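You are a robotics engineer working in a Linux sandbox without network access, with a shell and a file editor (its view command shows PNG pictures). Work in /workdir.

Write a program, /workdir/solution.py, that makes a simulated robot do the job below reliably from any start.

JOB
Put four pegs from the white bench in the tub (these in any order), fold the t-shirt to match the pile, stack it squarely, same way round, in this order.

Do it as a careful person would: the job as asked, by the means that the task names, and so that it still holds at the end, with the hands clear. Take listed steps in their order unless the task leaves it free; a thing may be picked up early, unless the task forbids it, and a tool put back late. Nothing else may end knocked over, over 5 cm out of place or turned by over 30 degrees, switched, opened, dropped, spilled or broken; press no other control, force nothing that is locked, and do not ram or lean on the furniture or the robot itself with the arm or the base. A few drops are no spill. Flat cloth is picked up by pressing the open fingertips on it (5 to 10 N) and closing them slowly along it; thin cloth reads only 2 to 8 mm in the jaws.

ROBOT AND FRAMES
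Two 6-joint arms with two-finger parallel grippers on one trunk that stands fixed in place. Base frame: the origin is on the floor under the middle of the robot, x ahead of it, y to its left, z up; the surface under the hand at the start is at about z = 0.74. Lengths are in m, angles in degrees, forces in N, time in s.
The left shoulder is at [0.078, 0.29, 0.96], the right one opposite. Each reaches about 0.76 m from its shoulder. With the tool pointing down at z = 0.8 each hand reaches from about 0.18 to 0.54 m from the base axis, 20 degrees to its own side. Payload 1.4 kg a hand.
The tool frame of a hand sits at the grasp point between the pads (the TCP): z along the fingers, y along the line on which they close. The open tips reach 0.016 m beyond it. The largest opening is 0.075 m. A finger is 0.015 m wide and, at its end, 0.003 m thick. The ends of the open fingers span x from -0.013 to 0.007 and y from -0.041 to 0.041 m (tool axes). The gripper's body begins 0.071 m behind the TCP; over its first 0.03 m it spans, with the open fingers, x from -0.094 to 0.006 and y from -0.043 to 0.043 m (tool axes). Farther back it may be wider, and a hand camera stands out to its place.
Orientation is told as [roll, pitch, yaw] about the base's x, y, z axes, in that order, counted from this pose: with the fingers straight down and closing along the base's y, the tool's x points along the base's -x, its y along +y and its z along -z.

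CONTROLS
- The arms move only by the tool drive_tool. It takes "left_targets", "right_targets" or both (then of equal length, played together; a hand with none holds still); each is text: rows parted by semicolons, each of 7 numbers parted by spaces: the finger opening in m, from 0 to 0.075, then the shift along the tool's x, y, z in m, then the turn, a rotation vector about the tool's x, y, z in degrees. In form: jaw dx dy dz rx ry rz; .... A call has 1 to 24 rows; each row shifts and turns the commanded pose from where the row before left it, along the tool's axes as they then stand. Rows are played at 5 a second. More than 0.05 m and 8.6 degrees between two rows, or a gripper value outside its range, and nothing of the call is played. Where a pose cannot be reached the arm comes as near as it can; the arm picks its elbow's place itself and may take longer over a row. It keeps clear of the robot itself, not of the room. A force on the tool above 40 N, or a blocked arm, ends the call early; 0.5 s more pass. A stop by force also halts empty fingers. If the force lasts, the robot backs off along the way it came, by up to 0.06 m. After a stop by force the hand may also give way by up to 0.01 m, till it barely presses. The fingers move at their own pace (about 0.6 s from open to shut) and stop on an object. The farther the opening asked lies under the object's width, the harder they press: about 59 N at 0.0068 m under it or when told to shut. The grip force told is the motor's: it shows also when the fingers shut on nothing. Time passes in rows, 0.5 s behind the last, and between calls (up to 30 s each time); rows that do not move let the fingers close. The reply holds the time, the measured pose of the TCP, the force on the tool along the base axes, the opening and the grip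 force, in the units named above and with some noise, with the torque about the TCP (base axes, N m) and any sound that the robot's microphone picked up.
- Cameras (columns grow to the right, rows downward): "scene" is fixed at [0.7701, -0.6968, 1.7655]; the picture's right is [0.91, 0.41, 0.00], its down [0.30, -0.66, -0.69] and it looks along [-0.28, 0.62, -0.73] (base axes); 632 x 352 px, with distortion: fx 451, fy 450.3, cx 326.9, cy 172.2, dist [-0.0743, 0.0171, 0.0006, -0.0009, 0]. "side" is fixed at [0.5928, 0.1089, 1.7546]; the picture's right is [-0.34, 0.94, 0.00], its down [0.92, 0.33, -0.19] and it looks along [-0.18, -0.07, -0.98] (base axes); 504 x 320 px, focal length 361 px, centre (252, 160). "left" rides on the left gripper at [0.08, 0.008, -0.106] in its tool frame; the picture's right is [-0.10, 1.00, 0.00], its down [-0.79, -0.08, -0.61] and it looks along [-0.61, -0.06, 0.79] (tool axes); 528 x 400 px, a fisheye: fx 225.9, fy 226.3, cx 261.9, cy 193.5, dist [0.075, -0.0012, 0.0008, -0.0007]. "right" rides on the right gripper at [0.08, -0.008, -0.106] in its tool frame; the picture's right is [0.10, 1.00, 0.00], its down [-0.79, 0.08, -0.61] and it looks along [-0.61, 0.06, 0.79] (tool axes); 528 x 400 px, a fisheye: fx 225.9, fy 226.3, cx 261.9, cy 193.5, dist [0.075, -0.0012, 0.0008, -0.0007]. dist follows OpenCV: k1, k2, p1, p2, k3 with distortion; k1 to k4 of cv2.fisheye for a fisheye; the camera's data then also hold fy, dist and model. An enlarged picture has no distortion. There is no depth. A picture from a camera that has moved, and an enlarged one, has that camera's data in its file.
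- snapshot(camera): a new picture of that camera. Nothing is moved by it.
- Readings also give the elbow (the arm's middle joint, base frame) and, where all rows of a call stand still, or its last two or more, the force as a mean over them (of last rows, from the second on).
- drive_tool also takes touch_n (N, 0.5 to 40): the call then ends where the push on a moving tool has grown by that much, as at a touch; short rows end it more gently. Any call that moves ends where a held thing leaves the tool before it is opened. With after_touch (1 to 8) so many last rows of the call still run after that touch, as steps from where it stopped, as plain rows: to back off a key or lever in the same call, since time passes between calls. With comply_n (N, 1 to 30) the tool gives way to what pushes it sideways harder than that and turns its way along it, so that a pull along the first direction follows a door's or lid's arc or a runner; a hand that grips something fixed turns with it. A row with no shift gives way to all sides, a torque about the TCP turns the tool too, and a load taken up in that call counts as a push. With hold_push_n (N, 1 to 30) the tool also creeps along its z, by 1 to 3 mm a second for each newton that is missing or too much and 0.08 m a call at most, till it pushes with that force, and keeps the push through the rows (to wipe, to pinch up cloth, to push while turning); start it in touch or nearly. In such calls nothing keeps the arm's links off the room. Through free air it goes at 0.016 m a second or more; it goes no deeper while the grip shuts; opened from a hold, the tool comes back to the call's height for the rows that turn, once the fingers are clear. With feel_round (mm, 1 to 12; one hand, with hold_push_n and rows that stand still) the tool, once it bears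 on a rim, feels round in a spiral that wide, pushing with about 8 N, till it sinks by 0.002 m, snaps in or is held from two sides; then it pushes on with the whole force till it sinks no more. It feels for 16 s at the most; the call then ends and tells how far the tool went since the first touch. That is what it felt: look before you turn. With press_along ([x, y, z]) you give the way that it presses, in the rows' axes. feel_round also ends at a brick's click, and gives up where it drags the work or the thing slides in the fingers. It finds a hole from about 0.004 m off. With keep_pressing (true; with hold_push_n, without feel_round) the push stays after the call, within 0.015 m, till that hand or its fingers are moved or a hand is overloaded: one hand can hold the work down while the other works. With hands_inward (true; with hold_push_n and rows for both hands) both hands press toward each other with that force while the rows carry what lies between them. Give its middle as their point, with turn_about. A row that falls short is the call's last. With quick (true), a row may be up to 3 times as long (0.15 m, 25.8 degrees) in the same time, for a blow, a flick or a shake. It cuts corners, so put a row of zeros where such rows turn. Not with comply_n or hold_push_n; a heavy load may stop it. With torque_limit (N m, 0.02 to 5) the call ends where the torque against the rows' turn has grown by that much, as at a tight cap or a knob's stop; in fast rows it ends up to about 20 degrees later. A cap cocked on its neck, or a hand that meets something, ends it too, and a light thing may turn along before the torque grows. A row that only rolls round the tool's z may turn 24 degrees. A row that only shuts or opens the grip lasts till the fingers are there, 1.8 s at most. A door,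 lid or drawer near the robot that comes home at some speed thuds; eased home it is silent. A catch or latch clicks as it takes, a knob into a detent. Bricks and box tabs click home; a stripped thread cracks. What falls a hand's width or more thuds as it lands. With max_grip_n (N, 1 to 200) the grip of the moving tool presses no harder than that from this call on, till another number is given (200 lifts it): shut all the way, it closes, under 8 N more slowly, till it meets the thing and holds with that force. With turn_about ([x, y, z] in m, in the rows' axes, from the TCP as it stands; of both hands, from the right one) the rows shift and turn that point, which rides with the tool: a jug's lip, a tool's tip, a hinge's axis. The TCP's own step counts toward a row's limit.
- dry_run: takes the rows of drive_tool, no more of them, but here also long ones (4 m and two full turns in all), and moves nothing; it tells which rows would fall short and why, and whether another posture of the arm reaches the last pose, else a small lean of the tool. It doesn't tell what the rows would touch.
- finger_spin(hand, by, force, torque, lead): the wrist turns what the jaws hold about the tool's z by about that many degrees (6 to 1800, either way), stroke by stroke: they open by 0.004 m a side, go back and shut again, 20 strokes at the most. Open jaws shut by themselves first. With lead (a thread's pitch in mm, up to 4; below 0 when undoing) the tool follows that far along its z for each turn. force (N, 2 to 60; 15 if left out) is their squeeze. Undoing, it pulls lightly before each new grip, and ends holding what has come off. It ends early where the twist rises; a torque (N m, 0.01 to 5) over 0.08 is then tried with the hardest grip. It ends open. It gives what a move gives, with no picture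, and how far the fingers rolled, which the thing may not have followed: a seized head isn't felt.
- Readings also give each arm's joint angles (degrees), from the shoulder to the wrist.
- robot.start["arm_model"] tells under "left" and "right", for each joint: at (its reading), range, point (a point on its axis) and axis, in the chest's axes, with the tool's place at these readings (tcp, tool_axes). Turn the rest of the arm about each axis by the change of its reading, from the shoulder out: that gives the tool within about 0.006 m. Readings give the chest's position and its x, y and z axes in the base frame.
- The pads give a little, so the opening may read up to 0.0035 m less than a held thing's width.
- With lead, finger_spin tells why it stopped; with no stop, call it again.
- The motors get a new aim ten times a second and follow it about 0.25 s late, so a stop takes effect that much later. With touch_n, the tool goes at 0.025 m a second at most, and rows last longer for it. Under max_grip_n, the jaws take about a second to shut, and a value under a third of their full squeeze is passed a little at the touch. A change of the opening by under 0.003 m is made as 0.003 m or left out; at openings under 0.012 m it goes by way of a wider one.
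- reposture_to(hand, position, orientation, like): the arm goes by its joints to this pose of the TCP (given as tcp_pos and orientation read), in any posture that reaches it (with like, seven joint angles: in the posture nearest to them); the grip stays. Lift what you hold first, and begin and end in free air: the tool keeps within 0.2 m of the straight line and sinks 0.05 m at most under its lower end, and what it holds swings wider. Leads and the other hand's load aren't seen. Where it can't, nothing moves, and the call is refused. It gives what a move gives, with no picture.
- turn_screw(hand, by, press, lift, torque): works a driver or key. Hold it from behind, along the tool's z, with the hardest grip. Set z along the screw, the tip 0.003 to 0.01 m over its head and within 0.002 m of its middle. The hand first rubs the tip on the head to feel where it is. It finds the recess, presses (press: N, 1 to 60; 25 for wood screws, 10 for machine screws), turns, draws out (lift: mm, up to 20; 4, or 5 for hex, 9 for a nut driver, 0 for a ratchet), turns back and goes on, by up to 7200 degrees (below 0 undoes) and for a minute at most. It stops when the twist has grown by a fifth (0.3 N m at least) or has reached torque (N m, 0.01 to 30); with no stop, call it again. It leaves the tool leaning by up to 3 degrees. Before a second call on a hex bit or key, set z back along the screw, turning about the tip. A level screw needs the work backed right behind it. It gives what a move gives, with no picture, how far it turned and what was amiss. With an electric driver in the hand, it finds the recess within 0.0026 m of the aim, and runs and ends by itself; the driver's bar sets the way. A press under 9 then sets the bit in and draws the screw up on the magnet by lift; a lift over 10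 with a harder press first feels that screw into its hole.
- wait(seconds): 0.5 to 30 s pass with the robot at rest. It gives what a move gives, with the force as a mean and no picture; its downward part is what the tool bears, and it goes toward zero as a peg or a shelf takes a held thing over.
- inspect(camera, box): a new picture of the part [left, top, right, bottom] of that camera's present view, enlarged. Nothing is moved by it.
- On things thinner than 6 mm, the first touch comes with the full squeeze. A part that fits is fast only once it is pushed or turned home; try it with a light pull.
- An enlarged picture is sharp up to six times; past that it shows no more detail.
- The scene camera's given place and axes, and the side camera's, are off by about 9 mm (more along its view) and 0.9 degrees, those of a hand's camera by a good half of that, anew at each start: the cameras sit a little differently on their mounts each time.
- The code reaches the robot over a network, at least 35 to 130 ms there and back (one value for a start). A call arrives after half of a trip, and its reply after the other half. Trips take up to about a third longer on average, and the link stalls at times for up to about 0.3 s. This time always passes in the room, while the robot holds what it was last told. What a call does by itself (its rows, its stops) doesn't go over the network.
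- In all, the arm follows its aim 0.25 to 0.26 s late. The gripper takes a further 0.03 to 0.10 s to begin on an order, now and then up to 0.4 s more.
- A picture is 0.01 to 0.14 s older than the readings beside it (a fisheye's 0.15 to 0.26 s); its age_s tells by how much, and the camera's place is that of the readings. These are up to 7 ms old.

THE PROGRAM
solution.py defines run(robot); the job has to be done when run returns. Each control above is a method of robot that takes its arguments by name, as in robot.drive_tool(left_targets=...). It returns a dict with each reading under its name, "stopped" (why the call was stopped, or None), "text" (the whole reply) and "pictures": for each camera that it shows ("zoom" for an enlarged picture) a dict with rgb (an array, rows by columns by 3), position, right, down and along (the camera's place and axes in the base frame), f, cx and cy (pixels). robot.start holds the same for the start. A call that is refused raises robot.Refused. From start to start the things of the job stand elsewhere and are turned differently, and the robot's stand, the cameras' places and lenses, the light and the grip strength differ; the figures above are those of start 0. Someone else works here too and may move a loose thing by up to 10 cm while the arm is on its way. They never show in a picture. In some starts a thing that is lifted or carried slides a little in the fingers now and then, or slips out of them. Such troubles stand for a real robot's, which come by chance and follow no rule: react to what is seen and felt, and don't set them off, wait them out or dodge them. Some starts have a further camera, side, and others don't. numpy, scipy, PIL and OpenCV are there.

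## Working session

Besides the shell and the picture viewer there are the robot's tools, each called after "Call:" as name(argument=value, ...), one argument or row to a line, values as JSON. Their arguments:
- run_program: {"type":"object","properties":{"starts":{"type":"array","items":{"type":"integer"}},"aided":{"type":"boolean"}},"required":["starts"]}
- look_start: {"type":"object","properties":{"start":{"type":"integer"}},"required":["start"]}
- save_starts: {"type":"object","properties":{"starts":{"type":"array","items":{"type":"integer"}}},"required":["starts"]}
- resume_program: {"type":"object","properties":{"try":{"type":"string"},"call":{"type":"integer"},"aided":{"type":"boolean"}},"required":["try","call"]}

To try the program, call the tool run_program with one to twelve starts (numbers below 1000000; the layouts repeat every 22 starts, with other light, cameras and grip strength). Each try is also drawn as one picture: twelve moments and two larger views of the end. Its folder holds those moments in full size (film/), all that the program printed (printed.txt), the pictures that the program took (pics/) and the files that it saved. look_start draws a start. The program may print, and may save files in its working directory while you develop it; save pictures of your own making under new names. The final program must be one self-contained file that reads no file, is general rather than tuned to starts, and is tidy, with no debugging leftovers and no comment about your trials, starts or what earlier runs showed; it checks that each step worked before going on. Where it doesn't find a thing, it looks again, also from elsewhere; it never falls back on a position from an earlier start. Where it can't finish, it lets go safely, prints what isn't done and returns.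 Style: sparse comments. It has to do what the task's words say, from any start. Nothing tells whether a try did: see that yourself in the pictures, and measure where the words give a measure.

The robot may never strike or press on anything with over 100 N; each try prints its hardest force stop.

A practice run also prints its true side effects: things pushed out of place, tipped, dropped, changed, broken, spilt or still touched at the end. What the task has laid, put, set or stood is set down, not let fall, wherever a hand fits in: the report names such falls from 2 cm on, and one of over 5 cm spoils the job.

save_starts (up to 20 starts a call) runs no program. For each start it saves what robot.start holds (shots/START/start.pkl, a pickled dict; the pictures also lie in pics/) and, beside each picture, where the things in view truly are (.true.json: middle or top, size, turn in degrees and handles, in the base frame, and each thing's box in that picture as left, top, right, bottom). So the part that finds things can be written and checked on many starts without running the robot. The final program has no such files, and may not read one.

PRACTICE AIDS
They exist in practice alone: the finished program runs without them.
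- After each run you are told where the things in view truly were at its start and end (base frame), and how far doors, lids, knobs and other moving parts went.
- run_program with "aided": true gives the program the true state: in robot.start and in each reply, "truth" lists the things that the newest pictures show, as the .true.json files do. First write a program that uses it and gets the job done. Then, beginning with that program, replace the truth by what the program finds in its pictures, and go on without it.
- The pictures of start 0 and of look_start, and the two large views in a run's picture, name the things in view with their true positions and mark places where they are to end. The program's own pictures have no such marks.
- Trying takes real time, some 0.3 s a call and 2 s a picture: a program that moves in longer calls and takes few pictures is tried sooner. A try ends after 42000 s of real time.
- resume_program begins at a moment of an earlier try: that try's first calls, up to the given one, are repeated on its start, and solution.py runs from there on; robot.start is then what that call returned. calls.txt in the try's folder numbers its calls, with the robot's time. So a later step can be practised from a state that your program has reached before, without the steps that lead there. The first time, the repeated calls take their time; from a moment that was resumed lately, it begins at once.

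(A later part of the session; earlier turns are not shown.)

Call:
run_program(
  starts=[299,321,343,365,35,13],
)

```text
start 299: the program ran to its end; ended at 224 s after 163 calls; force stops 0; side effects: none; picture: runs/038_start299/film.png
truly, at the start (base frame, m): peg middle [0.217, -0.088, 0.748], turned -52.0 degrees; peg tub top [0.477, 0.257, 0.744], turned 16.0 degrees; peg middle [0.431, 0.082, 0.748], turned -149.0 degrees; peg middle [0.177, 0.208, 0.748], turned 81.0 degrees; peg middle [0.694, 0.366, 0.748], turned 64.0 degrees; teal t-shirt middle [0.424, -0.174, 0.77], its own corners (two of the hem, then the upper outer ends) [[0.347, -0.154, 0.742], [0.413, -0.203, 0.745], [0.412, -0.26, 0.741], [0.369, -0.085, 0.741]], the middle of its top edge [0.523, -0.199, 0.749], 18% lying open; tub middle [0.477, 0.257, 0.765], turned 16.0 degrees
truly, at the end (base frame, m): peg middle [0.473, 0.267, 0.752], turned 14.0 degrees; peg tub top [0.478, 0.256, 0.744], turned 16.0 degrees; peg middle [0.48, 0.241, 0.752], turned 17.0 degrees; peg middle [0.477, 0.291, 0.751], turned -169.0 degrees; peg middle [0.488, 0.24, 0.768], turned -165.0 degrees; teal t-shirt middle [0.424, -0.174, 0.77], its own corners (two of the hem, then the upper outer ends) [[0.347, -0.154, 0.742], [0.413, -0.203, 0.745], [0.412, -0.26, 0.741], [0.369, -0.085, 0.741]], the middle of its top edge [0.523, -0.199, 0.749], 18% lying open
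Not done: the t-shirt is not neatly folded; the t-shirt does not lie squarely on the pile. Last trouble: a movement was stopped (out of reach).

start 321: the program ran to its end; ended at 299 s after 212 calls; force stops 0; side effects: none; picture: runs/038_start321/film.png
truly, at the start (base frame, m): peg middle [0.217, -0.088, 0.748], turned -52.0 degrees; peg tub top [0.477, 0.257, 0.744], turned 16.0 degrees; peg middle [0.431, 0.082, 0.748], turned -149.0 degrees; peg middle [0.177, 0.208, 0.748], turned 81.0 degrees; peg middle [0.694, 0.366, 0.748], turned 64.0 degrees; teal t-shirt middle [0.424, -0.174, 0.77], its own corners (two of the hem, then the upper outer ends) [[0.347, -0.154, 0.742], [0.413, -0.203, 0.745], [0.412, -0.26, 0.741], [0.369, -0.085, 0.741]], the middle of its top edge [0.523, -0.199, 0.749], 18% lying open; tub middle [0.477, 0.257, 0.765], turned 16.0 degrees
truly, at the end (base frame, m): peg middle [0.468, 0.269, 0.768], turned 20.0 degrees; peg tub top [0.477, 0.256, 0.744], turned 17.0 degrees; peg middle [0.476, 0.271, 0.752], turned -163.0 degrees; peg middle [0.477, 0.241, 0.752], turned 17.0 degrees; peg middle [0.162, 0.069, 0.748], turned 72.0 degrees; teal t-shirt middle [0.424, -0.174, 0.77], its own corners (two of the hem, then the upper outer ends) [[0.347, -0.154, 0.742], [0.413, -0.203, 0.745], [0.412, -0.26, 0.741], [0.369, -0.085, 0.741]], the middle of its top edge [0.523, -0.199, 0.749], 18% lying open
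Not done: only 3 pegs are known to be in the tub; the t-shirt is not neatly folded; the t-shirt does not lie squarely on the pile. Last trouble: it did not come out right.

start 343: the program ran to its end; ended at 282 s after 193 calls; force stops 0; side effects: none; picture: runs/038_start343/film.png
truly, at the start (base frame, m): peg middle [0.217, -0.088, 0.748], turned -52.0 degrees; peg tub top [0.477, 0.257, 0.744], turned 16.0 degrees; peg middle [0.431, 0.082, 0.748], turned -149.0 degrees; peg middle [0.177, 0.208, 0.748], turned 81.0 degrees; peg middle [0.694, 0.365, 0.748], turned 64.0 degrees; teal t-shirt middle [0.424, -0.174, 0.77], its own corners (two of the hem, then the upper outer ends) [[0.347, -0.154, 0.742], [0.413, -0.203, 0.745], [0.412, -0.26, 0.741], [0.369, -0.085, 0.741]], the middle of its top edge [0.523, -0.2, 0.749], 18% lying open; tub middle [0.477, 0.257, 0.765], turned 16.0 degrees
truly, at the end (base frame, m): peg middle [0.468, 0.274, 0.768], turned 17.0 degrees; peg tub top [0.477, 0.257, 0.744], turned 16.0 degrees; peg middle [0.473, 0.273, 0.752], turned -163.0 degrees; peg middle [0.481, 0.242, 0.752], turned 22.0 degrees; peg middle [0.16, 0.049, 0.748], turned 69.0 degrees; teal t-shirt middle [0.424, -0.174, 0.77], its own corners (two of the hem, then the upper outer ends) [[0.347, -0.154, 0.742], [0.413, -0.203, 0.745], [0.412, -0.26, 0.741], [0.369, -0.085, 0.741]], the middle of its top edge [0.523, -0.2, 0.749], 18% lying open
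Not done: only 3 pegs are known to be in the tub; the t-shirt is not neatly folded; the t-shirt does not lie squarely on the pile. Last trouble: it did not come out right.

start 365: the program ran to its end; ended at 178 s after 132 calls; force stops 0; side effects: none; picture: runs/038_start365/film.png
truly, at the start (base frame, m): peg middle [0.217, -0.088, 0.748], turned -52.0 degrees; peg tub top [0.477, 0.257, 0.744], turned 16.0 degrees; peg middle [0.431, 0.082, 0.748], turned -149.0 degrees; peg middle [0.177, 0.208, 0.748], turned 81.0 degrees; peg middle [0.694, 0.365, 0.748], turned 64.0 degrees; teal t-shirt middle [0.424, -0.174, 0.77], its own corners (two of the hem, then the upper outer ends) [[0.347, -0.154, 0.742], [0.413, -0.203, 0.745], [0.412, -0.26, 0.741], [0.369, -0.085, 0.741]], the middle of its top edge [0.523, -0.2, 0.749], 18% lying open; tub middle [0.477, 0.257, 0.765], turned 16.0 degrees
truly, at the end (base frame, m): peg middle [0.472, 0.269, 0.768], turned 16.0 degrees; peg tub top [0.479, 0.257, 0.744], turned 16.0 degrees; peg middle [0.482, 0.271, 0.752], turned -160.0 degrees; peg middle [0.48, 0.238, 0.752], turned 13.0 degrees; peg middle [0.484, 0.237, 0.768], turned -160.0 degrees; teal t-shirt middle [0.424, -0.174, 0.77], its own corners (two of the hem, then the upper outer ends) [[0.347, -0.154, 0.742], [0.413, -0.203, 0.745], [0.412, -0.26, 0.741], [0.369, -0.085, 0.741]], the middle of its top edge [0.523, -0.2, 0.749], 18% lying open
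Not done: the t-shirt is not neatly folded; the t-shirt does not lie squarely on the pile. Last trouble: it did not come out right.

start 35: the program ran to its end; ended at 224 s after 166 calls; force stops 0; side effects: none; picture: runs/038_start35/film.png
truly, at the start (base frame, m): peg middle [0.217, -0.088, 0.748], turned -52.0 degrees; peg tub top [0.477, 0.257, 0.744], turned 16.0 degrees; peg middle [0.431, 0.082, 0.748], turned -149.0 degrees; peg middle [0.177, 0.208, 0.748], turned 81.0 degrees; peg middle [0.694, 0.365, 0.748], turned 64.0 degrees; teal t-shirt middle [0.424, -0.174, 0.77], its own corners (two of the hem, then the upper outer ends) [[0.347, -0.154, 0.742], [0.413, -0.203, 0.745], [0.412, -0.26, 0.741], [0.369, -0.085, 0.741]], the middle of its top edge [0.523, -0.2, 0.749], 18% lying open; tub middle [0.477, 0.257, 0.765], turned 16.0 degrees
truly, at the end (base frame, m): peg middle [0.474, 0.274, 0.752], turned -157.0 degrees; peg tub top [0.477, 0.261, 0.744], turned 17.0 degrees; peg middle [0.476, 0.241, 0.752], turned 20.0 degrees; peg middle [0.476, 0.269, 0.768], turned -173.0 degrees; peg middle [0.478, 0.238, 0.768], turned 21.0 degrees; teal t-shirt middle [0.424, -0.174, 0.77], its own corners (two of the hem, then the upper outer ends) [[0.347, -0.154, 0.742], [0.413, -0.203, 0.745], [0.412, -0.26, 0.741], [0.369, -0.085, 0.741]], the middle of its top edge [0.523, -0.2, 0.749], 18% lying open
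Not done: the t-shirt is not neatly folded; the t-shirt does not lie squarely on the pile. Last trouble: a movement was stopped (out of reach).

start 13: the program ran to its end; ended at 210 s after 148 calls; force stops 0; side effects: none; picture: runs/038_start13/film.png
truly, at the start (base frame, m): peg middle [0.217, -0.088, 0.748], turned -52.0 degrees; peg tub top [0.477, 0.257, 0.744], turned 16.0 degrees; peg middle [0.431, 0.082, 0.748], turned -149.0 degrees; peg middle [0.177, 0.208, 0.748], turned 81.0 degrees; peg middle [0.694, 0.366, 0.748], turned 64.0 degrees; teal t-shirt middle [0.424, -0.174, 0.77], its own corners (two of the hem, then the upper outer ends) [[0.347, -0.154, 0.742], [0.413, -0.203, 0.745], [0.412, -0.26, 0.741], [0.369, -0.085, 0.741]], the middle of its top edge [0.523, -0.199, 0.749], 18% lying open; tub middle [0.477, 0.257, 0.765], turned 16.0 degrees
truly, at the end (base frame, m): peg middle [0.469, 0.267, 0.752], turned 26.0 degrees; peg tub top [0.478, 0.256, 0.744], turned 17.0 degrees; peg middle [0.471, 0.271, 0.768], turned 14.0 degrees; peg middle [0.489, 0.241, 0.768], turned -161.0 degrees; peg middle [0.488, 0.244, 0.752], turned -161.0 degrees; teal t-shirt middle [0.424, -0.174, 0.77], its own corners (two of the hem, then the upper outer ends) [[0.347, -0.154, 0.742], [0.413, -0.203, 0.745], [0.412, -0.26, 0.741], [0.369, -0.085, 0.741]], the middle of its top edge [0.523, -0.199, 0.749], 18% lying open
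Not done: the t-shirt is not neatly folded; the t-shirt does not lie squarely on the pile. Last trouble: it did not come out right.
```

```bash
cd /workdir && for s in 321 343 299; do echo == $s; grep -v '^ *$' runs/038_start$s/log.txt | grep -E 'STEP|hook|FAIL|peg |END' | cut -c1-220 | head -70; done
```

```text
== 321
[0 0s 0] STEP Bench.get_bearings loose
[38 38s 53] STEP Pegs.store_one loose
[40 46s 57] peg left [0.694 0.362] [array([0.005, 0.009])]
[42 47s 58] peg left [0.694 0.362] [array([0.005, 0.009])]
[51 61s 74] STEP Pegs.store_one loose
[53 65s 77] peg left [0.437 0.085] [array([-0.006, -0.005])]
[63 78s 92] STEP Pegs.store_one loose
[65 82s 95] peg left [ 0.216 -0.087] [array([ 0.002, -0.006])]
[75 96s 112] STEP Pegs.store_one loose
[75 96s 113] hook [0.174 0.202] 0.616 [['left', array([0.153, 0.22 , 0.741]), array([-0.504, -0.02 , -0.863])]]
[82 108s 124] STEP Pegs.store_one loose
[84 111s 127] peg left [0.336 0.143] [array([0.012, 0.007])]
[86 113s 128] peg left [0.336 0.143] [array([0.012, 0.006])]
[96 126s 143] STEP Pegs.store_one loose
[96 126s 143] hook [0.18  0.176] 0.4261 [['left', array([0.152, 0.183, 0.741]), array([-0.498, -0.002, -0.867])]]
[103 137s 154] STEP Pegs.store_one loose
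[105 142s 158] peg right [0.182 0.135] [array([-0.006,  0.015])]
[107 143s 159] peg right [0.182 0.135] [array([-0.006,  0.015])]
[107 143s 160] hook [0.176 0.149] 0.7145 [['left', array([0.152, 0.135, 0.741]), array([-0.505, -0.005, -0.863])]]
[114 154s 171] STEP Pegs.store_one loose
[116 159s 175] peg left [0.181 0.18 ] [array([-0.005,  0.001])]
[116 159s 176] hook [0.176 0.181] 0.5223 [['left', array([0.156, 0.2  , 0.741]), array([-0.492, -0.01 , -0.87 ])]]
[123 170s 187] STEP Pegs.store_one loose
[123 170s 188] hook [0.178 0.155] 0.4195 [['left', array([0.151, 0.163, 0.741]), array([-0.511,  0.016, -0.859])]]
[130 182s 199] STEP Pegs.store_one loose
[130 182s 200] hook [0.165 0.12 ] 0.9939 [['left', array([0.157, 0.153, 0.741]), array([-0.492,  0.043, -0.87 ])]]
[137 193s 210] STEP Pegs.store_one loose
[137 193s 211] hook [0.168 0.111] 0.9752 [['left', array([0.159, 0.144, 0.741]), array([-0.478,  0.025, -0.878])]]
[144 204s 224] STEP Pegs.store_one loose
[144 204s 224] hook [0.169 0.102] 0.9781 [['left', array([0.158, 0.134, 0.741]), array([-0.481,  0.023, -0.876])]]
[151 215s 236] STEP Pegs.store_one loose
[151 215s 236] hook [0.165 0.093] 0.9783 [['left', array([0.158, 0.126, 0.741]), array([-0.479,  0.025, -0.878])]]
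[158 226s 248] STEP Pegs.store_one loose
[158 226s 249] hook [0.167 0.077] 0.9936 [['right', array([0.159, 0.11 , 0.741]), array([-0.471,  0.12 , -0.874])]]
[165 237s 261] STEP Bench.search loose
[185 256s 282] STEP Pegs.store_one loose
[185 256s 283] hook [0.17  0.076] 1.0575 [['left', array([0.154, 0.046, 0.741]), array([-0.497, -0.001, -0.868])]]
[192 268s 295] STEP Pegs.set_tub_aside loose
[202 283s 313] STEP Pegs.return_tub loose
[212 299s 332] END only 3 pegs are known to be in the tub; the t-shirt is not neatly folded; the t-shirt does not lie squarely on the pile 0 
== 343
[0 0s 0] STEP Bench.get_bearings loose
[38 39s 50] STEP Pegs.store_one loose
[40 46s 54] peg left [0.696 0.368] [array([0.008, 0.011])]
[42 47s 55] peg left [0.696 0.368] [array([0.008, 0.011])]
[51 62s 71] STEP Pegs.store_one loose
[53 66s 74] peg left [0.435 0.087] [array([-0.   , -0.005])]
[63 79s 90] STEP Pegs.store_one loose
[65 83s 93] peg left [ 0.219 -0.084] [array([ 0.002, -0.011])]
[67 84s 94] peg left [ 0.219 -0.084] [array([ 0.002, -0.011])]
[77 99s 112] STEP Pegs.store_one loose
[79 102s 115] peg left [0.338 0.145] [array([0.007, 0.002])]
[89 116s 131] STEP Pegs.store_one loose
[89 116s 131] hook [0.178 0.21 ] 0.4363 [['left', array([0.151, 0.22 , 0.741]), array([-0.512,  0.017, -0.859])]]
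[96 127s 142] STEP Pegs.store_one loose
[96 127s 143] hook [0.17  0.183] 1.0584 [['left', array([0.154, 0.153, 0.741]), array([-0.498, -0.   , -0.867])]]
[103 138s 153] STEP Pegs.store_one loose
[103 138s 154] hook [0.17  0.194] 1.0584 [['left', array([0.154, 0.164, 0.741]), array([-0.498, -0.   , -0.867])]]
[110 150s 166] STEP Pegs.store_one loose
[110 150s 167] hook [0.17  0.207] 1.0078 [['left', array([0.157, 0.238, 0.741]), array([-0.483, -0.018, -0.875])]]
[117 161s 176] STEP Pegs.store_one loose
[117 161s 177] hook [0.171 0.199] 0.9926 [['left', array([0.158, 0.23 , 0.741]), array([-0.48 , -0.021, -0.877])]]
[124 172s 187] STEP Pegs.store_one loose
[124 172s 188] hook [0.172 0.184] 0.965 [['left', array([0.152, 0.21 , 0.741]), array([-0.508, -0.014, -0.861])]]
[131 183s 199] STEP Pegs.store_one loose
[131 183s 200] hook [0.17  0.163] 1.0584 [['left', array([0.154, 0.133, 0.741]), array([-0.497, -0.   , -0.867])]]
[138 195s 210] STEP Pegs.store_one loose
[138 195s 211] hook [0.173 0.166] 0.7163 [['left', array([0.151, 0.183, 0.741]), array([-0.511, -0.012, -0.859])]]
[145 206s 223] STEP Pegs.store_one loose
[147 210s 227] peg right [0.174 0.138] [array([-0.001,  0.01 ])]
[149 211s 228] peg right [0.174 0.138] [array([-0.002,  0.01 ])]
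[149 211s 229] hook [0.172 0.148] 0.5676 [['left', array([0.154, 0.169, 0.741]), array([-0.495, -0.002, -0.869])]]
[156 222s 241] STEP Pegs.store_one loose
[158 226s 245] peg left [0.172 0.124] [array([-0.   ,  0.003])]
[158 226s 246] hook [0.172 0.127] 0.5744 [['left', array([0.155, 0.149, 0.741]), array([-0.49 ,  0.013, -0.871])]]
[165 236s 257] STEP Pegs.store_one loose
[165 236s 257] hook [0.172 0.106] 0.6178 [['left', array([0.154, 0.127, 0.741]), array([-0.495, -0.026, -0.868])]]
[172 248s 267] STEP Pegs.store_one loose
[172 248s 268] hook [0.168 0.086] 0.7368 [['left', array([0.151, 0.108, 0.741]), array([-0.509,  0.018, -0.86 ])]]
[179 259s 278] STEP Pegs.store_one loose
[179 259s 278] hook [0.165 0.065] 0.8686 [['left', array([0.154, 0.096, 0.741]), array([-0.496,  0.   , -0.868])]]
[186 270s 290] STEP Pegs.store_one loose
[186 270s 290] hook [0.163 0.056] 0.9729 [['left', array([0.16 , 0.09 , 0.741]), array([-0.471, -0.025, -0.882])]]
[193 281s 301] END only 3 pegs are known to be in the tub; the t-shirt is not neatly folded; the t-shirt does not lie squarely on the pile 0 
== 299
[0 0s 0] STEP Bench.get_bearings loose
[38 38s 51] STEP Pegs.store_one loose
[40 45s 55] peg left [0.694 0.363] []
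[49 58s 70] STEP Pegs.store_one loose
[51 62s 73] peg left [0.352 0.153] [array([0.006, 0.003])]
[61 76s 87] STEP Pegs.store_one loose
[63 79s 91] peg left [0.175 0.209] [array([-0.   ,  0.002])]
[63 79s 91] hook [0.174 0.211] 0.6565 [['left', array([0.153, 0.229, 0.741]), array([-0.5  , -0.011, -0.866])]]
[70 89s 102] STEP Pegs.store_one loose
[72 93s 106] peg left [ 0.215 -0.085] [array([ 0.004, -0.008])]
[74 94s 107] peg left [ 0.215 -0.085] [array([ 0.004, -0.008])]
[84 108s 123] STEP Pegs.store_one loose
[86 111s 125] peg left [0.432 0.084] [array([-0.002, -0.005])]
[96 123s 139] STEP Pegs.store_one loose
[98 127s 142] peg left [0.181 0.188] []
[99 129s 144] FAIL a movement was stopped (out of reach)
[106 134s 150] STEP Pegs.store_one loose
[106 134s 151] hook [0.181 0.188] 0.7526 [['left', array([0.162, 0.208, 0.741]), array([-0.503,  0.153, -0.851])]]
[113 146s 164] STEP Pegs.store_one loose
[113 146s 165] hook [0.183 0.16 ] 0.5097 [['left', array([0.163, 0.179, 0.741]), array([-0.49 ,  0.004, -0.872])]]
[120 157s 175] STEP Pegs.store_one loose
[122 162s 179] peg left [0.186 0.136] [array([-0.003,  0.001])]
[131 176s 193] STEP Pegs.store_one loose
[133 180s 197] peg left [0.443 0.1  ] [array([0.004, 0.003])]
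[143 193s 212] STEP Pegs.set_tub_aside loose
[153 208s 231] STEP Pegs.return_tub loose
[163 223s 249] END the t-shirt is not neatly folded; the t-shirt does not lie squarely on the pile 0 
```

```bash
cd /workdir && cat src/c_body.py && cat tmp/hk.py
```

```text
# ---------------------------------------------------------------- motion

# How firmly a hand's yaw, lean and sideways tilt are held to the wish, per degree.
LOOSE = (0.004, 0.008, 0.008)
LEVEL = (0.03, 0.02, 0.6)
SQUARE = (0.1, 0.02, 0.3)
SUPPLE = (0.04, 0.025, 0.025)
STIFF = (0.2, 0.1, 0.1)
RIGID = (0.6, 0.6, 0.6)
PARK = np.array([26.0, -32, 66, 83, 70, 83])
TRUNK_HALF = np.array([0.167, 0.42])
TRUNK_HEIGHTS = (0.82, 0.86)

# A place for the fingertips, with the yaw and slant wished there and the tie to the station before.
Station = namedtuple("Station", "tip yaw firm tie slant", defaults=(LOOSE, SUPPLE, (0, 0)))
Plan = namedtuple("Plan", "cost poses")
Row = namedtuple("Row", "pos axes jaw press", defaults=(0,))


def tool_axes(angles):
    yaw, lean, tilt = np.moveaxis(np.asarray(angles, float), -1, 0)
    return turn(UP * yaw[..., None]) @ turn(np.stack([tilt, -lean, 0 * yaw], -1)) @ DOWNWARD


def tip_of(pose):
    return pose[0] + TIP * pose[1][:, 2]


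def yaw_of(pose):
    return heading(pose[1][:, 1]) - 90


def apart(a, b):
    """For each ball of a, its gap to the nearest ball of b."""
    p, q = a[..., :3], np.swapaxes(b[..., :3], -1, -2)
    squares = (p * p).sum(-1)[..., None] + (q * q).sum(-2)[..., None, :] - 2 * p @ q
    return (np.sqrt(np.maximum(squares, 0)) - b[..., None, :, 3]).min(-1) - a[..., 3]


def strain_of(slack, softness):
    """Grows smoothly as a limit is neared."""
    excess = (2 - slack) / softness
    return 0.6 * (np.log1p(np.exp(np.clip(excess, -12, 12))) + np.maximum(excess - 12, 0))


def off_box(balls, frame, half, low, high):
    """The gap between each ball and an upright box."""
    x, y, z, radius = np.moveaxis(balls, -1, 0)
    (c, s), dx, dy = frame.axes[0], x - frame.origin[0], y - frame.origin[1]
    off = np.array([abs(c * dx + s * dy) - half[0], abs(c * dy - s * dx) - half[1], np.maximum(low - z, z - high)])
    return np.sqrt((np.maximum(off, 0) ** 2).sum(0)) + np.minimum(off.max(0), 0) - radius


def off_trunk(balls, arm):
    """The gap between each ball of an arm and the trunk, its post, or the arm's own shoulder."""
    middle, numbers = Frame((0, 0), 0), np.arange(balls.shape[-2])
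    shoulder = off_box(balls, Frame(arm.base, 0), (0.05, 0.06), TRUNK_HEIGHTS[1], 1.0)
    # The camera is kept out from under the trunk too, as it would pass through it on the way there.
    low = np.where(np.isin(numbers, CAMERA_BALLS), BENCH, TRUNK_HEIGHTS[0])
    return np.min([off_box(balls, middle, TRUNK_HALF, low, TRUNK_HEIGHTS[1]), off_box(balls, middle, (0.04, 0.04), 0.9, 2.0),
                   np.where(numbers > 9, shoulder, 1)], 0)


class Room:
    """What the arms have to keep clear of: the bench, the wall on the left, and upright boxes."""

    def __init__(self):
        self.wall, self.boxes = 0.47, {}

    def clearance(self, balls):
        _, y, z, radius = np.moveaxis(balls, -1, 0)
        pressed_in = np.maximum(BENCH - (z - radius)[..., -2:].min(-1, keepdims=True), 0)
        return np.min([z + pressed_in - BENCH - radius, self.wall - y - radius,
                       *(off_box(balls, *box) for box in self.boxes.values())], 0)


class Body:
    """The two arms: where they truly are, and how they can get to other places."""

    def __init__(self, robot):
        self.robot = robot
        self.now = robot.start
        self.room = Room()
        chest = np.array(self.now["chest position"], float)
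        self.arm, self.model = ({h: Arm(h, self.now["arm_model"][h], chest) for h in HANDS} for _ in range(2))
        self.order = {h: self.reading(h) for h in HANDS}
        self.row = {h: Row(*self.pose(h), OPEN) for h in HANDS}
        self.aim = {h: self.joints(h) for h in HANDS}
        self.picked_at = dict(self.row)
        self.unsure, self.caution, self.urge = set(), 0.0, 0.0

    def reading(self, hand):
        angles = self.now[hand + "_orientation"]
        return (np.array(self.now[hand + "_tcp_pos"], float),
                Rotation.from_euler("xyz", angles, degrees=True).as_matrix() @ DOWNWARD)

    def joints(self, hand):
        return self.model[hand].solve(*self.reading(hand))[0]

    def pose(self, hand):
        return self.arm[hand].forward(self.joints(hand))

    def tip(self, hand):
        return tip_of(self.pose(hand))

    def width(self, hand):
        return self.now[hand + "_gripper_width"]

    def force(self, hand):
        return np.array(self.now[hand + "_contact_force"], float)

    def call(self, control, **arguments):
        try:
            self.now = {**self.now, **getattr(self.robot, control)(**arguments)}
        except self.robot.Refused as refusal:
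            raise Failure("the robot refused a call (%s)" % refusal) from refusal

    def gaps(self, joints, jaws):
        """For each arm named, the room that its balls leave to the other arm, the trunk and the things around."""
        balls = {h: self.arm[h].balls(joints[h] if h in joints else PARK, jaws[h]) for h in HANDS}
        return {h: (apart(balls[h], balls[OTHER[h]]) - self.caution, off_trunk(balls[h], self.arm[h]) - self.caution,
                    self.room.clearance(balls[h])) for h in joints}

    def slack(self, hands, tips, angles, jaw):
        """How far these poses are from every limit; one unit is a degree or 2 mm."""
        axes = tool_axes(angles)
        solved = {h: self.arm[h].solve(tips[:, i] - TIP * axes[..., i, :, 2], axes[..., i, :, :])
                  for i, h in enumerate(hands)}
        parts = [room - 3 for _, room in solved.values()]
        for other, trunk, around in self.gaps({h: q for h, (q, _) in solved.items()}, dict.fromkeys(HANDS, jaw)).values():
            parts += [(other[..., :-4] - 0.016) * 500, (trunk - 0.002) * 500, (around[..., :-4] - 0.005) * 500]
        return np.concatenate(parts, -1)

    def first_guesses(self, hand, stations, flips):
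        """Wished and trial angles of one hand, for each way round that it may be turned."""
        arm, tips = self.arm[hand], np.array([s.tip for s in stations])
        out, leans = arm.bearing(tips), np.arange(5.0, 110, 5)[:, None]
        for flip in flips:
            yaw = np.array([s.yaw for s in stations], float)
            off = wrap((yaw - out).mean() + flip)
            yaw += off - (yaw - out).mean()
            if abs(off) < 125 or len(flips) == 1:
                start = out + np.clip(yaw - out, -100, 100)
                trial = np.dstack([start + 0 * leans, leans[..., None] * way(out - start)])
                axes = tool_axes(trial)
                room = arm.solve(tips - TIP * axes[..., 2], axes)[1].min(-1)
                slants = [Frame((0, 0), angle).local(s.slant) for angle, s in zip(yaw, stations)]
                yield np.c_[yaw, slants], trial[np.minimum(room, 7).argmax(0), np.arange(len(yaw))]

    def plan(self, paths, jaw=0.05, flips=(0, 180)):
        """Poses through the stations of each hand, the other being parked; None if there are none."""
        hands = list(paths)
        tips, firm, tie = (np.stack([[s[k] for s in paths[h]] for h in hands], 1).astype(float) for k in (0, 2, 3))
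        if max(norm(tips[:, i, :2] - self.arm[h].base).max() for i, h in enumerate(hands)) > 0.76:
            return None
        guesses = list(itertools.product(*(self.first_guesses(h, paths[h], flips) for h in hands)))
        count, size = len(tips), 3 * len(hands)
        wish, x = np.array(guesses).transpose(2, 0, 3, 1, 4).reshape(2, -1, count * size)
        steps = tie.reshape(-1, 1)[size:] * (np.eye(count * size)[size:] - np.eye(count * size)[:-size])
        spring = np.diag(firm.ravel() ** 2) + steps.T @ steps
        nudges = np.vstack([np.zeros(size), 0.1 * np.eye(size)]).reshape(-1, 1, 1, len(hands), 3)
        best, lowest = None, np.full(len(x), np.inf)
        for stride in np.geomspace(22, 1.5, 20):
            slack = self.slack(hands, tips, x.reshape(-1, count, len(hands), 3) + nudges, jaw)
            strain = strain_of(slack, max(stride / 4, 1))
            pull = (x - wish) @ spring
            cost = (pull * (x - wish)).sum(1) + (strain_of(slack[0], 1) ** 2).sum((1, 2))
            for k in np.flatnonzero(slack[0].min((1, 2)) > -0.5):
                if best is None or cost[k] < best[0]:
                    best = cost[k], x[k].copy()
            slope = (strain[1:] - strain[0]).transpose(1, 2, 0, 3) / 0.1
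            matrix = np.tile(spring + 2e-4 * np.eye(count * size), (len(x), 1, 1))
            for k in range(count):
                part = slice(k * size, (k + 1) * size)
                matrix[:, part, part] += slope[:, k] @ np.swapaxes(slope[:, k], 1, 2)
            step = np.linalg.solve(matrix, (pull + apply(slope, strain[0]).reshape(len(x), -1))[..., None])[..., 0]
            x = x - step * np.minimum(1, stride / (abs(step).max(1, keepdims=True) + 1e-9))
            lowest = np.minimum(lowest, cost)
            going = (abs(step).max(1) > 0.7) & ((stride > 10) | (lowest < 3 * (best[0] if best else 100) + 5))
            x, wish, lowest = x[going], wish[going], lowest[going]
            if not len(x):
                break
        if best is None or best[0] > 150:
            return None
        axes = tool_axes(best[1].reshape(count, -1, 3))
        return Plan(best[0], {h: list(zip(tips[:, i] - TIP * axes[:, i, :, 2], axes[:, i]))
                              for i, h in enumerate(hands)})

    def drive(self, rows, **options):
        """One call with rows for one hand or both; tells whether all of them ran."""
        order, last, aim = dict(self.order), dict(self.row), dict(self.aim)
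        for hand, path in rows.items():
            arm, text = self.arm[hand], []
            aims = arm.solve(np.array([row.pos for row in path]), np.array([row.axes for row in path]))[0]
            aims = np.clip(aims, arm.range[:, 0] + 1, arm.range[:, 1] - 1)
            leads = [row.press * arm.pressing(q) if row.press else 0 * q for row, q in zip(path, aims)]
            for pos, axes, row in zip(*self.model[hand].forward(aims + leads), path):
                last_pos, last_axes = order[hand]
                shift, spin = last_axes.T @ (pos - last_pos), turn_of(last_axes.T @ axes)
                if norm(shift) > 0.0499 or norm(spin) > 8.55:
                    options["quick"] = True
                if last[hand].jaw and not row.jaw:
                    self.picked_at[hand] = row
                order[hand], last[hand] = (pos, axes), row
                text.append(" ".join("%.5f" % v for v in (row.jaw, *shift, *spin)))
            aim[hand] = aims[-1]
            _S[hand] = aims  #DEV
            options[hand + "_targets"] = "; ".join(text)
        self.call("drive_tool", **options)
        self.order, self.row, self.aim = order, last, aim
        short = "out of reach" in self.now["text"]
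        if short:
            self.unsure |= set(rows)
        if "would meet" in self.now["text"] or "near the" in (self.now["stopped"] or ""):
            self.caution = min(self.caution + 0.003, 0.009)
        if self.now["stopped"] or short:
            log("cut", [(h, self.joints(h), self.arm[h].bias, len(_S[h]), _S[h].round(1).tolist()) for h in rows])  #DEV
            for hand in rows:
                self.stand(hand, self.reading(hand))
            return False
        return True

    def stand(self, hand, pose):
        self.order[hand], self.aim[hand] = pose, self.model[hand].solve(*pose)[0]
        shut = self.now[hand + "_grasp_force"] > 10 and self.width(hand) < 0.025
        self.row[hand] = self.row[hand]._replace(jaw=0 if shut else np.clip(self.width(hand), 0.004, OPEN), press=0)

    def let_go(self):
        """Sets down whatever the hands hold, opens them and draws them clear."""
        holding = [h for h in HANDS if not self.row[h].jaw and self.width(h) > 0.0008]
        if any(self.pose(h)[0][2] > self.picked_at[h].pos[2] + 0.095 for h in holding):
            middle = len(holding) > 1 and self.plan({h: [Station([0.4, 0.11 * SIGN[h], BENCH + 0.05], 0)] for h in HANDS})
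            back = Plan(0, {h: [(self.picked_at[h].pos + 0.05 * UP, self.picked_at[h].axes)] for h in holding})
            with contextlib.suppress(Failure):
                Move(self).begin(middle or back).attempt()
        move = Move(self).press(holding, 0)
        move.follow({h: [(at(move.last(h).pos, self.picked_at[h].pos[2] + 0.004), move.last(h).axes)] for h in holding}) \
            .attempt(touch_n=12)
        low = [h for h in HANDS if self.tip(h)[2] < BENCH + 0.12 or not self.row[h].jaw]
        move = Move(self).press(low, 0).grip(low, 0.03).pause(2)
        move.follow({h: [(pos + [np.clip(0.4 - pos[0], -0.02, 0.03), 0, 0.08], axes)]
                     for h in low for pos, axes, _, _ in [move.last(h)]}, 0.2).attempt(max_grip_n=200)

    def park(self):
        """Takes both hands up and back, where they hide nothing and see the whole bench."""
        for _ in range(3):
            with contextlib.suppress(Failure):
                if Move(self).park().attempt():
                    break
        else:
            self.unsure = set(HANDS)
        for hand in sorted(self.unsure):
            pos, axes = self.model[hand].forward(PARK)
            angles = Rotation.from_matrix(axes @ DOWNWARD).as_euler("xyz", degrees=True)
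            with contextlib.suppress(Failure):
                self.call("reposture_to", hand=hand, position=pos.tolist(), orientation=angles.tolist(),
                          like=np.insert(PARK, 2, 0).tolist())
                self.stand(hand, self.reading(hand) if self.now["stopped"] else (pos, axes))
                self.unsure.remove(hand)


class Move:
    """Collects the rows of a movement of one hand or both, and plays them."""

    def __init__(self, body):
        self.body = body
        self.rows = {h: [Row(*body.arm[h].forward(body.aim[h]), *body.row[h][2:])] for h in HANDS}
        self.moving = set()

    def last(self, hand):
        return self.rows[hand][-1]

    def add(self, rows):
        self.moving |= set(rows)
        count = max(map(len, rows.values()), default=0)
        for hand in HANDS:
            self.rows[hand] += rows.get(hand, [self.last(hand)] * count)
        return self

    def follow(self, paths, speed=0.25, jaw=None):
        """Straight lines through the poses of each hand, kept in step; the fingers go to an opening meanwhile."""
        if not paths:
            return self
        first = {h: self.last(h) for h in paths}
        pos, axes = ({h: np.array([p[k] for p in [first[h], *path]]) for h, path in paths.items()} for k in (0, 1))
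        spins = {h: turn_of(np.swapaxes(a[:-1], 1, 2) @ a[1:]) for h, a in axes.items()}
        opening = {h: 0 if jaw is None else jaw - first[h].jaw for h in paths}
        effort = np.max([np.maximum(np.maximum(norm(np.diff(pos[h], axis=0)), abs(opening[h]) / 2) * 5 / speed,
                                    norm(spins[h]) / min(8 + 40 * speed, 24)) for h in paths], 0)
        done = np.r_[0, np.cumsum(effort + 1e-9)]
        shares = np.linspace(0, 1, max(int(done[-1] + 0.97), 1) + 1)[1:]
        marks = np.interp(shares * done[-1], done, np.arange(len(done)))
        legs = np.minimum(marks.astype(int), len(effort) - 1)
        return self.add({h: [Row(pos[h][k] + part * (pos[h][k + 1] - pos[h][k]), axes[h][k] @ turn(part * spins[h][k]),
                                 first[h].jaw + share * opening[h], first[h].press)
                             for k, part, share in zip(legs, marks - legs, shares)] for h in paths})

    def take(self, plan, first, last=None, speed=0.25, jaw=None):
        """Follows a plan from one of its stations to another."""
        last = first if last is None else last
        return self.follow({h: p[first:last + 1 or None] for h, p in plan.poses.items()}, speed, jaw)

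    def grip(self, hands, jaw, rows=1):
        """Works the fingers over so many rows; the slight jiggle keeps these rows short."""
        shares = np.linspace(0, 1, rows + 1)[1:]
        return self.add({h: [Row(pos + UP * 2e-4 * (k % 2 - 0.5), axes, was + (jaw - was) * share, press)
                             for k, share in enumerate(shares)] for h in hands for pos, axes, was, press in [self.last(h)]})

    def press(self, hands, force, rows=1):
        """Changes the force with which the fingertips bear on what is under them."""
        return self.add({h: [self.last(h)._replace(press=press) for press in np.linspace(self.last(h).press, force, rows + 1)[1:]]
                         for h in hands})

    def pause(self, rows):
        return self.add({h: [self.last(h)] * rows for h in self.moving})

    def swing(self, goals, jaws=()):
        """Takes the hands by their joints to these joint angles, bending round what is in the way."""
        body, share = self.body, np.linspace(0, 1, 21)[:, None]
        first = {h: body.arm[h].solve(*self.last(h)[:2])[0] for h in HANDS}
        jaws = {h: jaws[h] if h in jaws else self.last(h).jaw for h in HANDS}
        goals = {h: q for h, q in goals.items() if abs(q - first[h]).max() > 0.3 or jaws[h] != self.last(h).jaw}
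        if not goals:
            return self
        dice, best = np.random.default_rng(0), (-np.inf, None)
        for sizes in (np.zeros(5), np.linspace(4, 20, 25), np.linspace(15, 45, 50)):
            ways, stagger = dict(first), np.resize([0, 0.25, -0.25, 0.5, -0.5], (len(sizes), 1, 1)) * (len(goals) - 1)
            for h, goal in goals.items():
                done = np.clip((share - np.maximum(SIGN[h] * stagger, 0)) / (1 - abs(stagger)), 0, 1)
                bulge = dice.normal([-0.2, -0.5, 0, -0.2, 0, 0], [0.6, 0.4, 0.6, 0.6, 0.4, 0.4], (len(sizes), 1, 6))
                ways[h] = first[h] + (goal - first[h]) * done + bulge * sizes[:, None, None] * np.sin(np.pi * done)
                ways[h] = np.clip(ways[h], body.arm[h].range[:, 0] + [1, 1, 8, 1, 1, 1], body.arm[h].range[:, 1] - 1)
            gaps = body.gaps(ways, jaws)
            ahead = [body.arm[h].outreach(ways[h])[..., None] - 0.03 for h in goals]
            gaps = np.concatenate([gap for h in goals for gap in gaps[h]] + ahead, -1)
            grown = 0.1 * np.maximum(share - abs(stagger), 0)
            need = np.minimum(np.minimum(gaps[:, :1] + grown, gaps[:, -1:] + grown[:, ::-1]), 0.035)
            spare = np.minimum((gaps - need).min((1, 2)) + 0.012, 0)
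            if spare.max() > best[0]:
                best = spare.max(), {h: ways[h][spare.argmax()] for h in goals}
            if best[0] >= 0:
                break
        if sizes[0] > 10: log("swing", best[0])  #DEV
        if best[0] < -0.02:
            raise Failure("there is no clear way for the arm")
        effort = 1e-9
        for h, q in best[1].items():
            pos, axes = body.arm[h].forward(q)
            spins = turn_of(np.swapaxes(axes[:-1], 1, 2) @ axes[1:])
            room = norm(np.maximum(abs(pos[1:]) - [*TRUNK_HALF, TRUNK_HEIGHTS[1]], 0))
            stride = np.interp(room - 5 * body.caution, [0.08, 0.18], [0.04, 0.12])
            effort = np.maximum(effort, np.max([norm(np.diff(pos, axis=0)) / stride, norm(spins) / 22,
                                                abs(np.diff(q, axis=0)).max(1) / 20], 0))
        done = np.r_[0, np.cumsum(effort)]
        pace = np.r_[0.6, np.ones(max(int(np.ceil(done[-1] - 1.5)), 0)), 0.65, 0.25]
        marks = np.cumsum(pace) * done[-1] / pace.sum()
        return self.add({h: [Row(*pose, jaws[h]) for pose in zip(*body.arm[h].forward(
            np.array([np.interp(marks, done, column) for column in q.T]).T))] for h, q in best[1].items()})

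    def begin(self, plan, jaw=None, station=0):
        """Swings to a station of a plan, and parks the hand that has no part in it."""
        return self.swing({h: self.body.arm[h].solve(*plan.poses[h][station])[0] if h in plan.poses else PARK
                           for h in HANDS}, {h: jaw for h in plan.poses if jaw is not None})

    def park(self):
        return self.swing(dict.fromkeys(HANDS, PARK), {h: 0.015 for h in HANDS if self.last(h).jaw}).pause(1)

    def attempt(self, **options):
        count = len(self.rows["left"]) - 1
        return not count or all(self.body.drive({h: [self.rows[h][k] for k in part] for h in self.moving}, **options)
                                for part in np.array_split(np.arange(1, count + 1), -(-count // 24)))

    def play(self, **options):
        if not self.attempt(**options):
            raise Failure("a movement was stopped (%s)" % (self.body.now["stopped"] or "out of reach"))
exec(open('/workdir/dev.py').read())
import time
np.set_printoptions(precision=3,suppress=True,linewidth=200)
log=print;_S={};V={}
class R: start=dict(pickle.load(open('runs/026_start123/rec.pkl','rb'))[0],pictures={})
Move.play=lambda s,**k:print('   rows',len(s.rows['left']))
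J=Job(R);B=J.bench;B.tub=Frame((.48,.38),0)
for h in HANDS: J.body.aim[h]=PARK
for h,p,y in(('left',(.176,.206),77),('left',(.17,.1),90),('left',(.17,.29),100),('left',(.18,.2),10),('right',(.216,-.087),128),('right',(.18,-.2),60),('left',(.2,.206),50),('left',(.22,.206),77),('left',(.24,.206),77),('left',(.72,.2),77)):
    peg=Frame(p,y);t=time.time();a=J.pegs.transfer(h,peg);b=J.pegs.transfer(h,peg,np.array([.45,.12]));print(h,p,y,a and a.cost,b and(b.cost,b.poses[h][2][1][:,2]))
    try: J.pegs.hook(peg)
    except Failure as e: print(e)
    print('   t',round(time.time()-t,1))
```

```bash
cd /workdir && sed -n 60,184p src/a_kin.py; sed -n 1,40p runs/038_start321/calls.txt | cut -c1-100 | tail -3; ls runs/038_start321 runs/038_start321/pics | head -30
```

```text
def turn(vector):
    vector = np.array(vector, float)
    return Rotation.from_rotvec(vector.reshape(-1, 3), degrees=True).as_matrix().reshape(vector.shape + (3,))


def turn_of(matrix):
    return Rotation.from_matrix(matrix).as_rotvec(degrees=True)


def apply(matrix, vector):
    return (matrix @ vector[..., None])[..., 0]


def facing(yaw, lean=0.0, toward=None):
    """Tool axes: fingers down, turned by yaw, then with the tips leant toward a heading."""
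    yaw, lean, toward = np.broadcast_arrays(yaw, lean, yaw if toward is None else toward)
    return turn(at(way(toward - 90), 0) * lean[..., None]) @ turn(UP * yaw[..., None]) @ DOWNWARD


class Frame:
    """A place and a heading on the bench; its own axes run ahead and to the left."""

    def __init__(self, origin, yaw):
        self.origin, self.yaw = np.array(origin[:2], float), float(wrap(yaw))
        self.axes = way([self.yaw, self.yaw + 90])

    def world(self, points):
        return np.asarray(points, float) @ self.axes + self.origin

    def local(self, points):
        return (np.asarray(points, float)[..., :2] - self.origin) @ self.axes.T


class Arm:
    """Kinematics of one arm, from the robot's arm model; all of it works on stacks of poses."""

    def __init__(self, hand, model, chest):
        self.hand = hand
        self.q0 = np.array(model["at"], float)[JOINTS]
        self.range = np.array(model["range"], float)[JOINTS]
        self.point = np.array(model["point"], float)[JOINTS] + chest
        self.axis = unit(np.array(model["axis"], float)[JOINTS])
        self.tcp0 = np.array(model["tcp"], float) + chest
        self.axes0 = Rotation.from_matrix(np.array(model["tool_axes"], float).T).as_matrix()
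        p, a = self.point, self.axis
        along = np.linalg.lstsq(np.c_[a[4], -a[5]], p[5] - p[4], rcond=None)[0][0]
        wrist = p[4] = p[4] + along * a[4]
        self.base = p[0][:2]
        self.offset = self.axes0.T @ (self.tcp0 - wrist)
        self.shoulder = np.array([norm(p[1][:2] - self.base), p[1][2]])
        self.links = [norm(p[2] - p[1]), norm(p[3] - p[2]), norm(wrist - p[3])]
        across = np.cross(UP, at(unit(wrist[:2] - self.base), 0))
        self.sense = np.sign([a[0][2], 1, 1, 1, a[4] @ np.cross(wrist - p[3], across), a[5] @ self.axes0[:, 2]])
        upper, fore, _ = self.links
        self.longest = np.sqrt(upper ** 2 + fore ** 2 + 2 * upper * fore * np.cos(np.radians(STRAIGHT)))
        self.zero = self.bias = np.zeros(6)
        self.zero = self.q0 - self.solve(self.tcp0, self.axes0)[0]
        knee = p[2] + 0.035 * unit(p[3] - p[2]) + 0.04 * np.cross(unit(p[3] - p[2]), across)
        self.flesh = {1: np.c_[np.linspace(p[1], p[2], 5)[1:], [0.048, 0.048, 0.048, 0.058]],
                      2: np.c_[np.linspace(knee, p[3], 6), [0.084, 0.055, 0.044, 0.042, 0.046, 0.051]],
                      3: np.c_[[wrist + 0.068 * a[4] * self.sense[4]], [0.044]]}

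    def chain(self, q):
        """The rotation and shift that each joint's link has made since the start."""
        rot, shift = np.eye(3), np.zeros(3)
        steps = turn(self.axis * (np.asarray(q) + self.bias - self.q0)[..., None])
        for point, step in zip(self.point, np.moveaxis(steps, -3, 0)):
            rot, shift = rot @ step, apply(rot, point - step @ point) + shift
            yield rot, shift

    def forward(self, q):
        rot, shift = list(self.chain(q))[-1]
        return rot @ self.tcp0 + shift, rot @ self.axes0

    def balls(self, q, jaw=OPEN):
        """Balls (x, y, z, radius) that cover the arm; the last four are the fingers' ends."""
        links = list(self.chain(q))
        finger = FINGER_BALLS + [0, jaw / 2, 0, 0]
        hand = np.vstack([HAND_BALLS, np.stack([finger, finger * [1, -1, 1, 1]], 1).reshape(-1, 4)])
        parts = {**self.flesh, 5: np.c_[self.tcp0 + hand[:, :3] @ self.axes0.T, hand[:, 3]]}
        centres = np.concatenate([part[:, :3] @ np.swapaxes(links[i][0], -1, -2) + links[i][1][..., None, :]
                                  for i, part in parts.items()], -2)
        radii = np.concatenate([part[:, 3:] for part in parts.values()])
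        return np.concatenate([centres, radii + 0 * centres[..., :1]], -1)

    def solve(self, pos, axes):
        """Joint readings for a pose, and the room (degrees) that each joint has left."""
        wrist = pos - axes @ self.offset
        flat = wrist[..., :2] - self.base
        radius = norm(flat) + 1e-9
        c, s = flat[..., 0] / radius, flat[..., 1] / radius
        x, z = ((c * v[..., 0] + s * v[..., 1], c * v[..., 1] - s * v[..., 0], v[..., 2])
                for v in (axes[..., 0], axes[..., 2]))
        pitch, side = np.arctan2(z[0], -z[2]), np.arcsin(np.clip(z[1], -1, 1))
        cp, sp = np.sin(pitch), np.cos(pitch)
        roll = np.arctan2(x[0] * z[1] * cp + x[1] * (z[2] * sp - z[0] * cp) - x[2] * z[1] * sp,
                          x[0] * sp + x[2] * cp)
        upper, fore, last = self.links
        r, h = radius - last * cp - self.shoulder[0], wrist[..., 2] + last * sp - self.shoulder[1]
        cos_bend = (r * r + h * h - upper ** 2 - fore ** 2) / (2 * upper * fore)
        bend = np.arccos(np.clip(cos_bend, -1, np.cos(np.radians(STRAIGHT - 2))))
        first = -np.arctan2(h, r) - np.arctan2(fore * np.sin(bend), upper + fore * np.cos(bend))
        raw = np.degrees(np.stack([np.arctan2(s, c), first, bend, np.pi / 2 - pitch - first - bend, side, roll], -1))
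        middle = self.range.mean(1)
        q = middle + wrap(self.zero + self.sense * raw - self.bias - middle)
        room = np.minimum(q - self.range[:, 0], self.range[:, 1] - q)
        room[..., 2] = np.minimum(2 + 500 * (self.longest - np.hypot(r, h)), self.range[2, 1] - q[..., 2])
        return q, room

    def outreach(self, q):
        """How far the wrist is ahead of the axis of the first joint."""
        pitches = np.cumsum(np.radians(q + self.bias - self.zero)[..., 1:4], -1)
        return self.shoulder[0] + np.cos(pitches) @ self.links

    def pressing(self, q):
        """By how much the joints' aims must lead them for the fingertips to press down with one newton."""
        pos, axes = self.forward(q)
        levers = [np.cross(rot @ axis, pos + TIP * axes[:, 2] - rot @ point - shift)[2]
                  for axis, point, (rot, shift) in zip(self.axis, self.point, self.chain(q))]
        return np.degrees(-np.array(levers) / STIFFNESS)

    def bearing(self, xy):
        return heading(np.asarray(xy)[..., :2] - self.base)
38 42.2 s snapshot
39 46.0 s drive_tool
40 46.0 s snapshot
runs/038_start321:
calls.txt
film
film.png
log.txt
pics
printed.txt
rec.pkl
solution.py
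state.pkl
steps00.pkl

runs/038_start321/pics:
000_left.json
000_left.png
000_right.json
000_right.png
000_scene.json
000_scene.png
000_side.json
000_side.png
002_side.json
002_side.png
003_scene.json
003_scene.png
004_left.json
004_left.png
005_right.json
005_right.png
007_left.json
```

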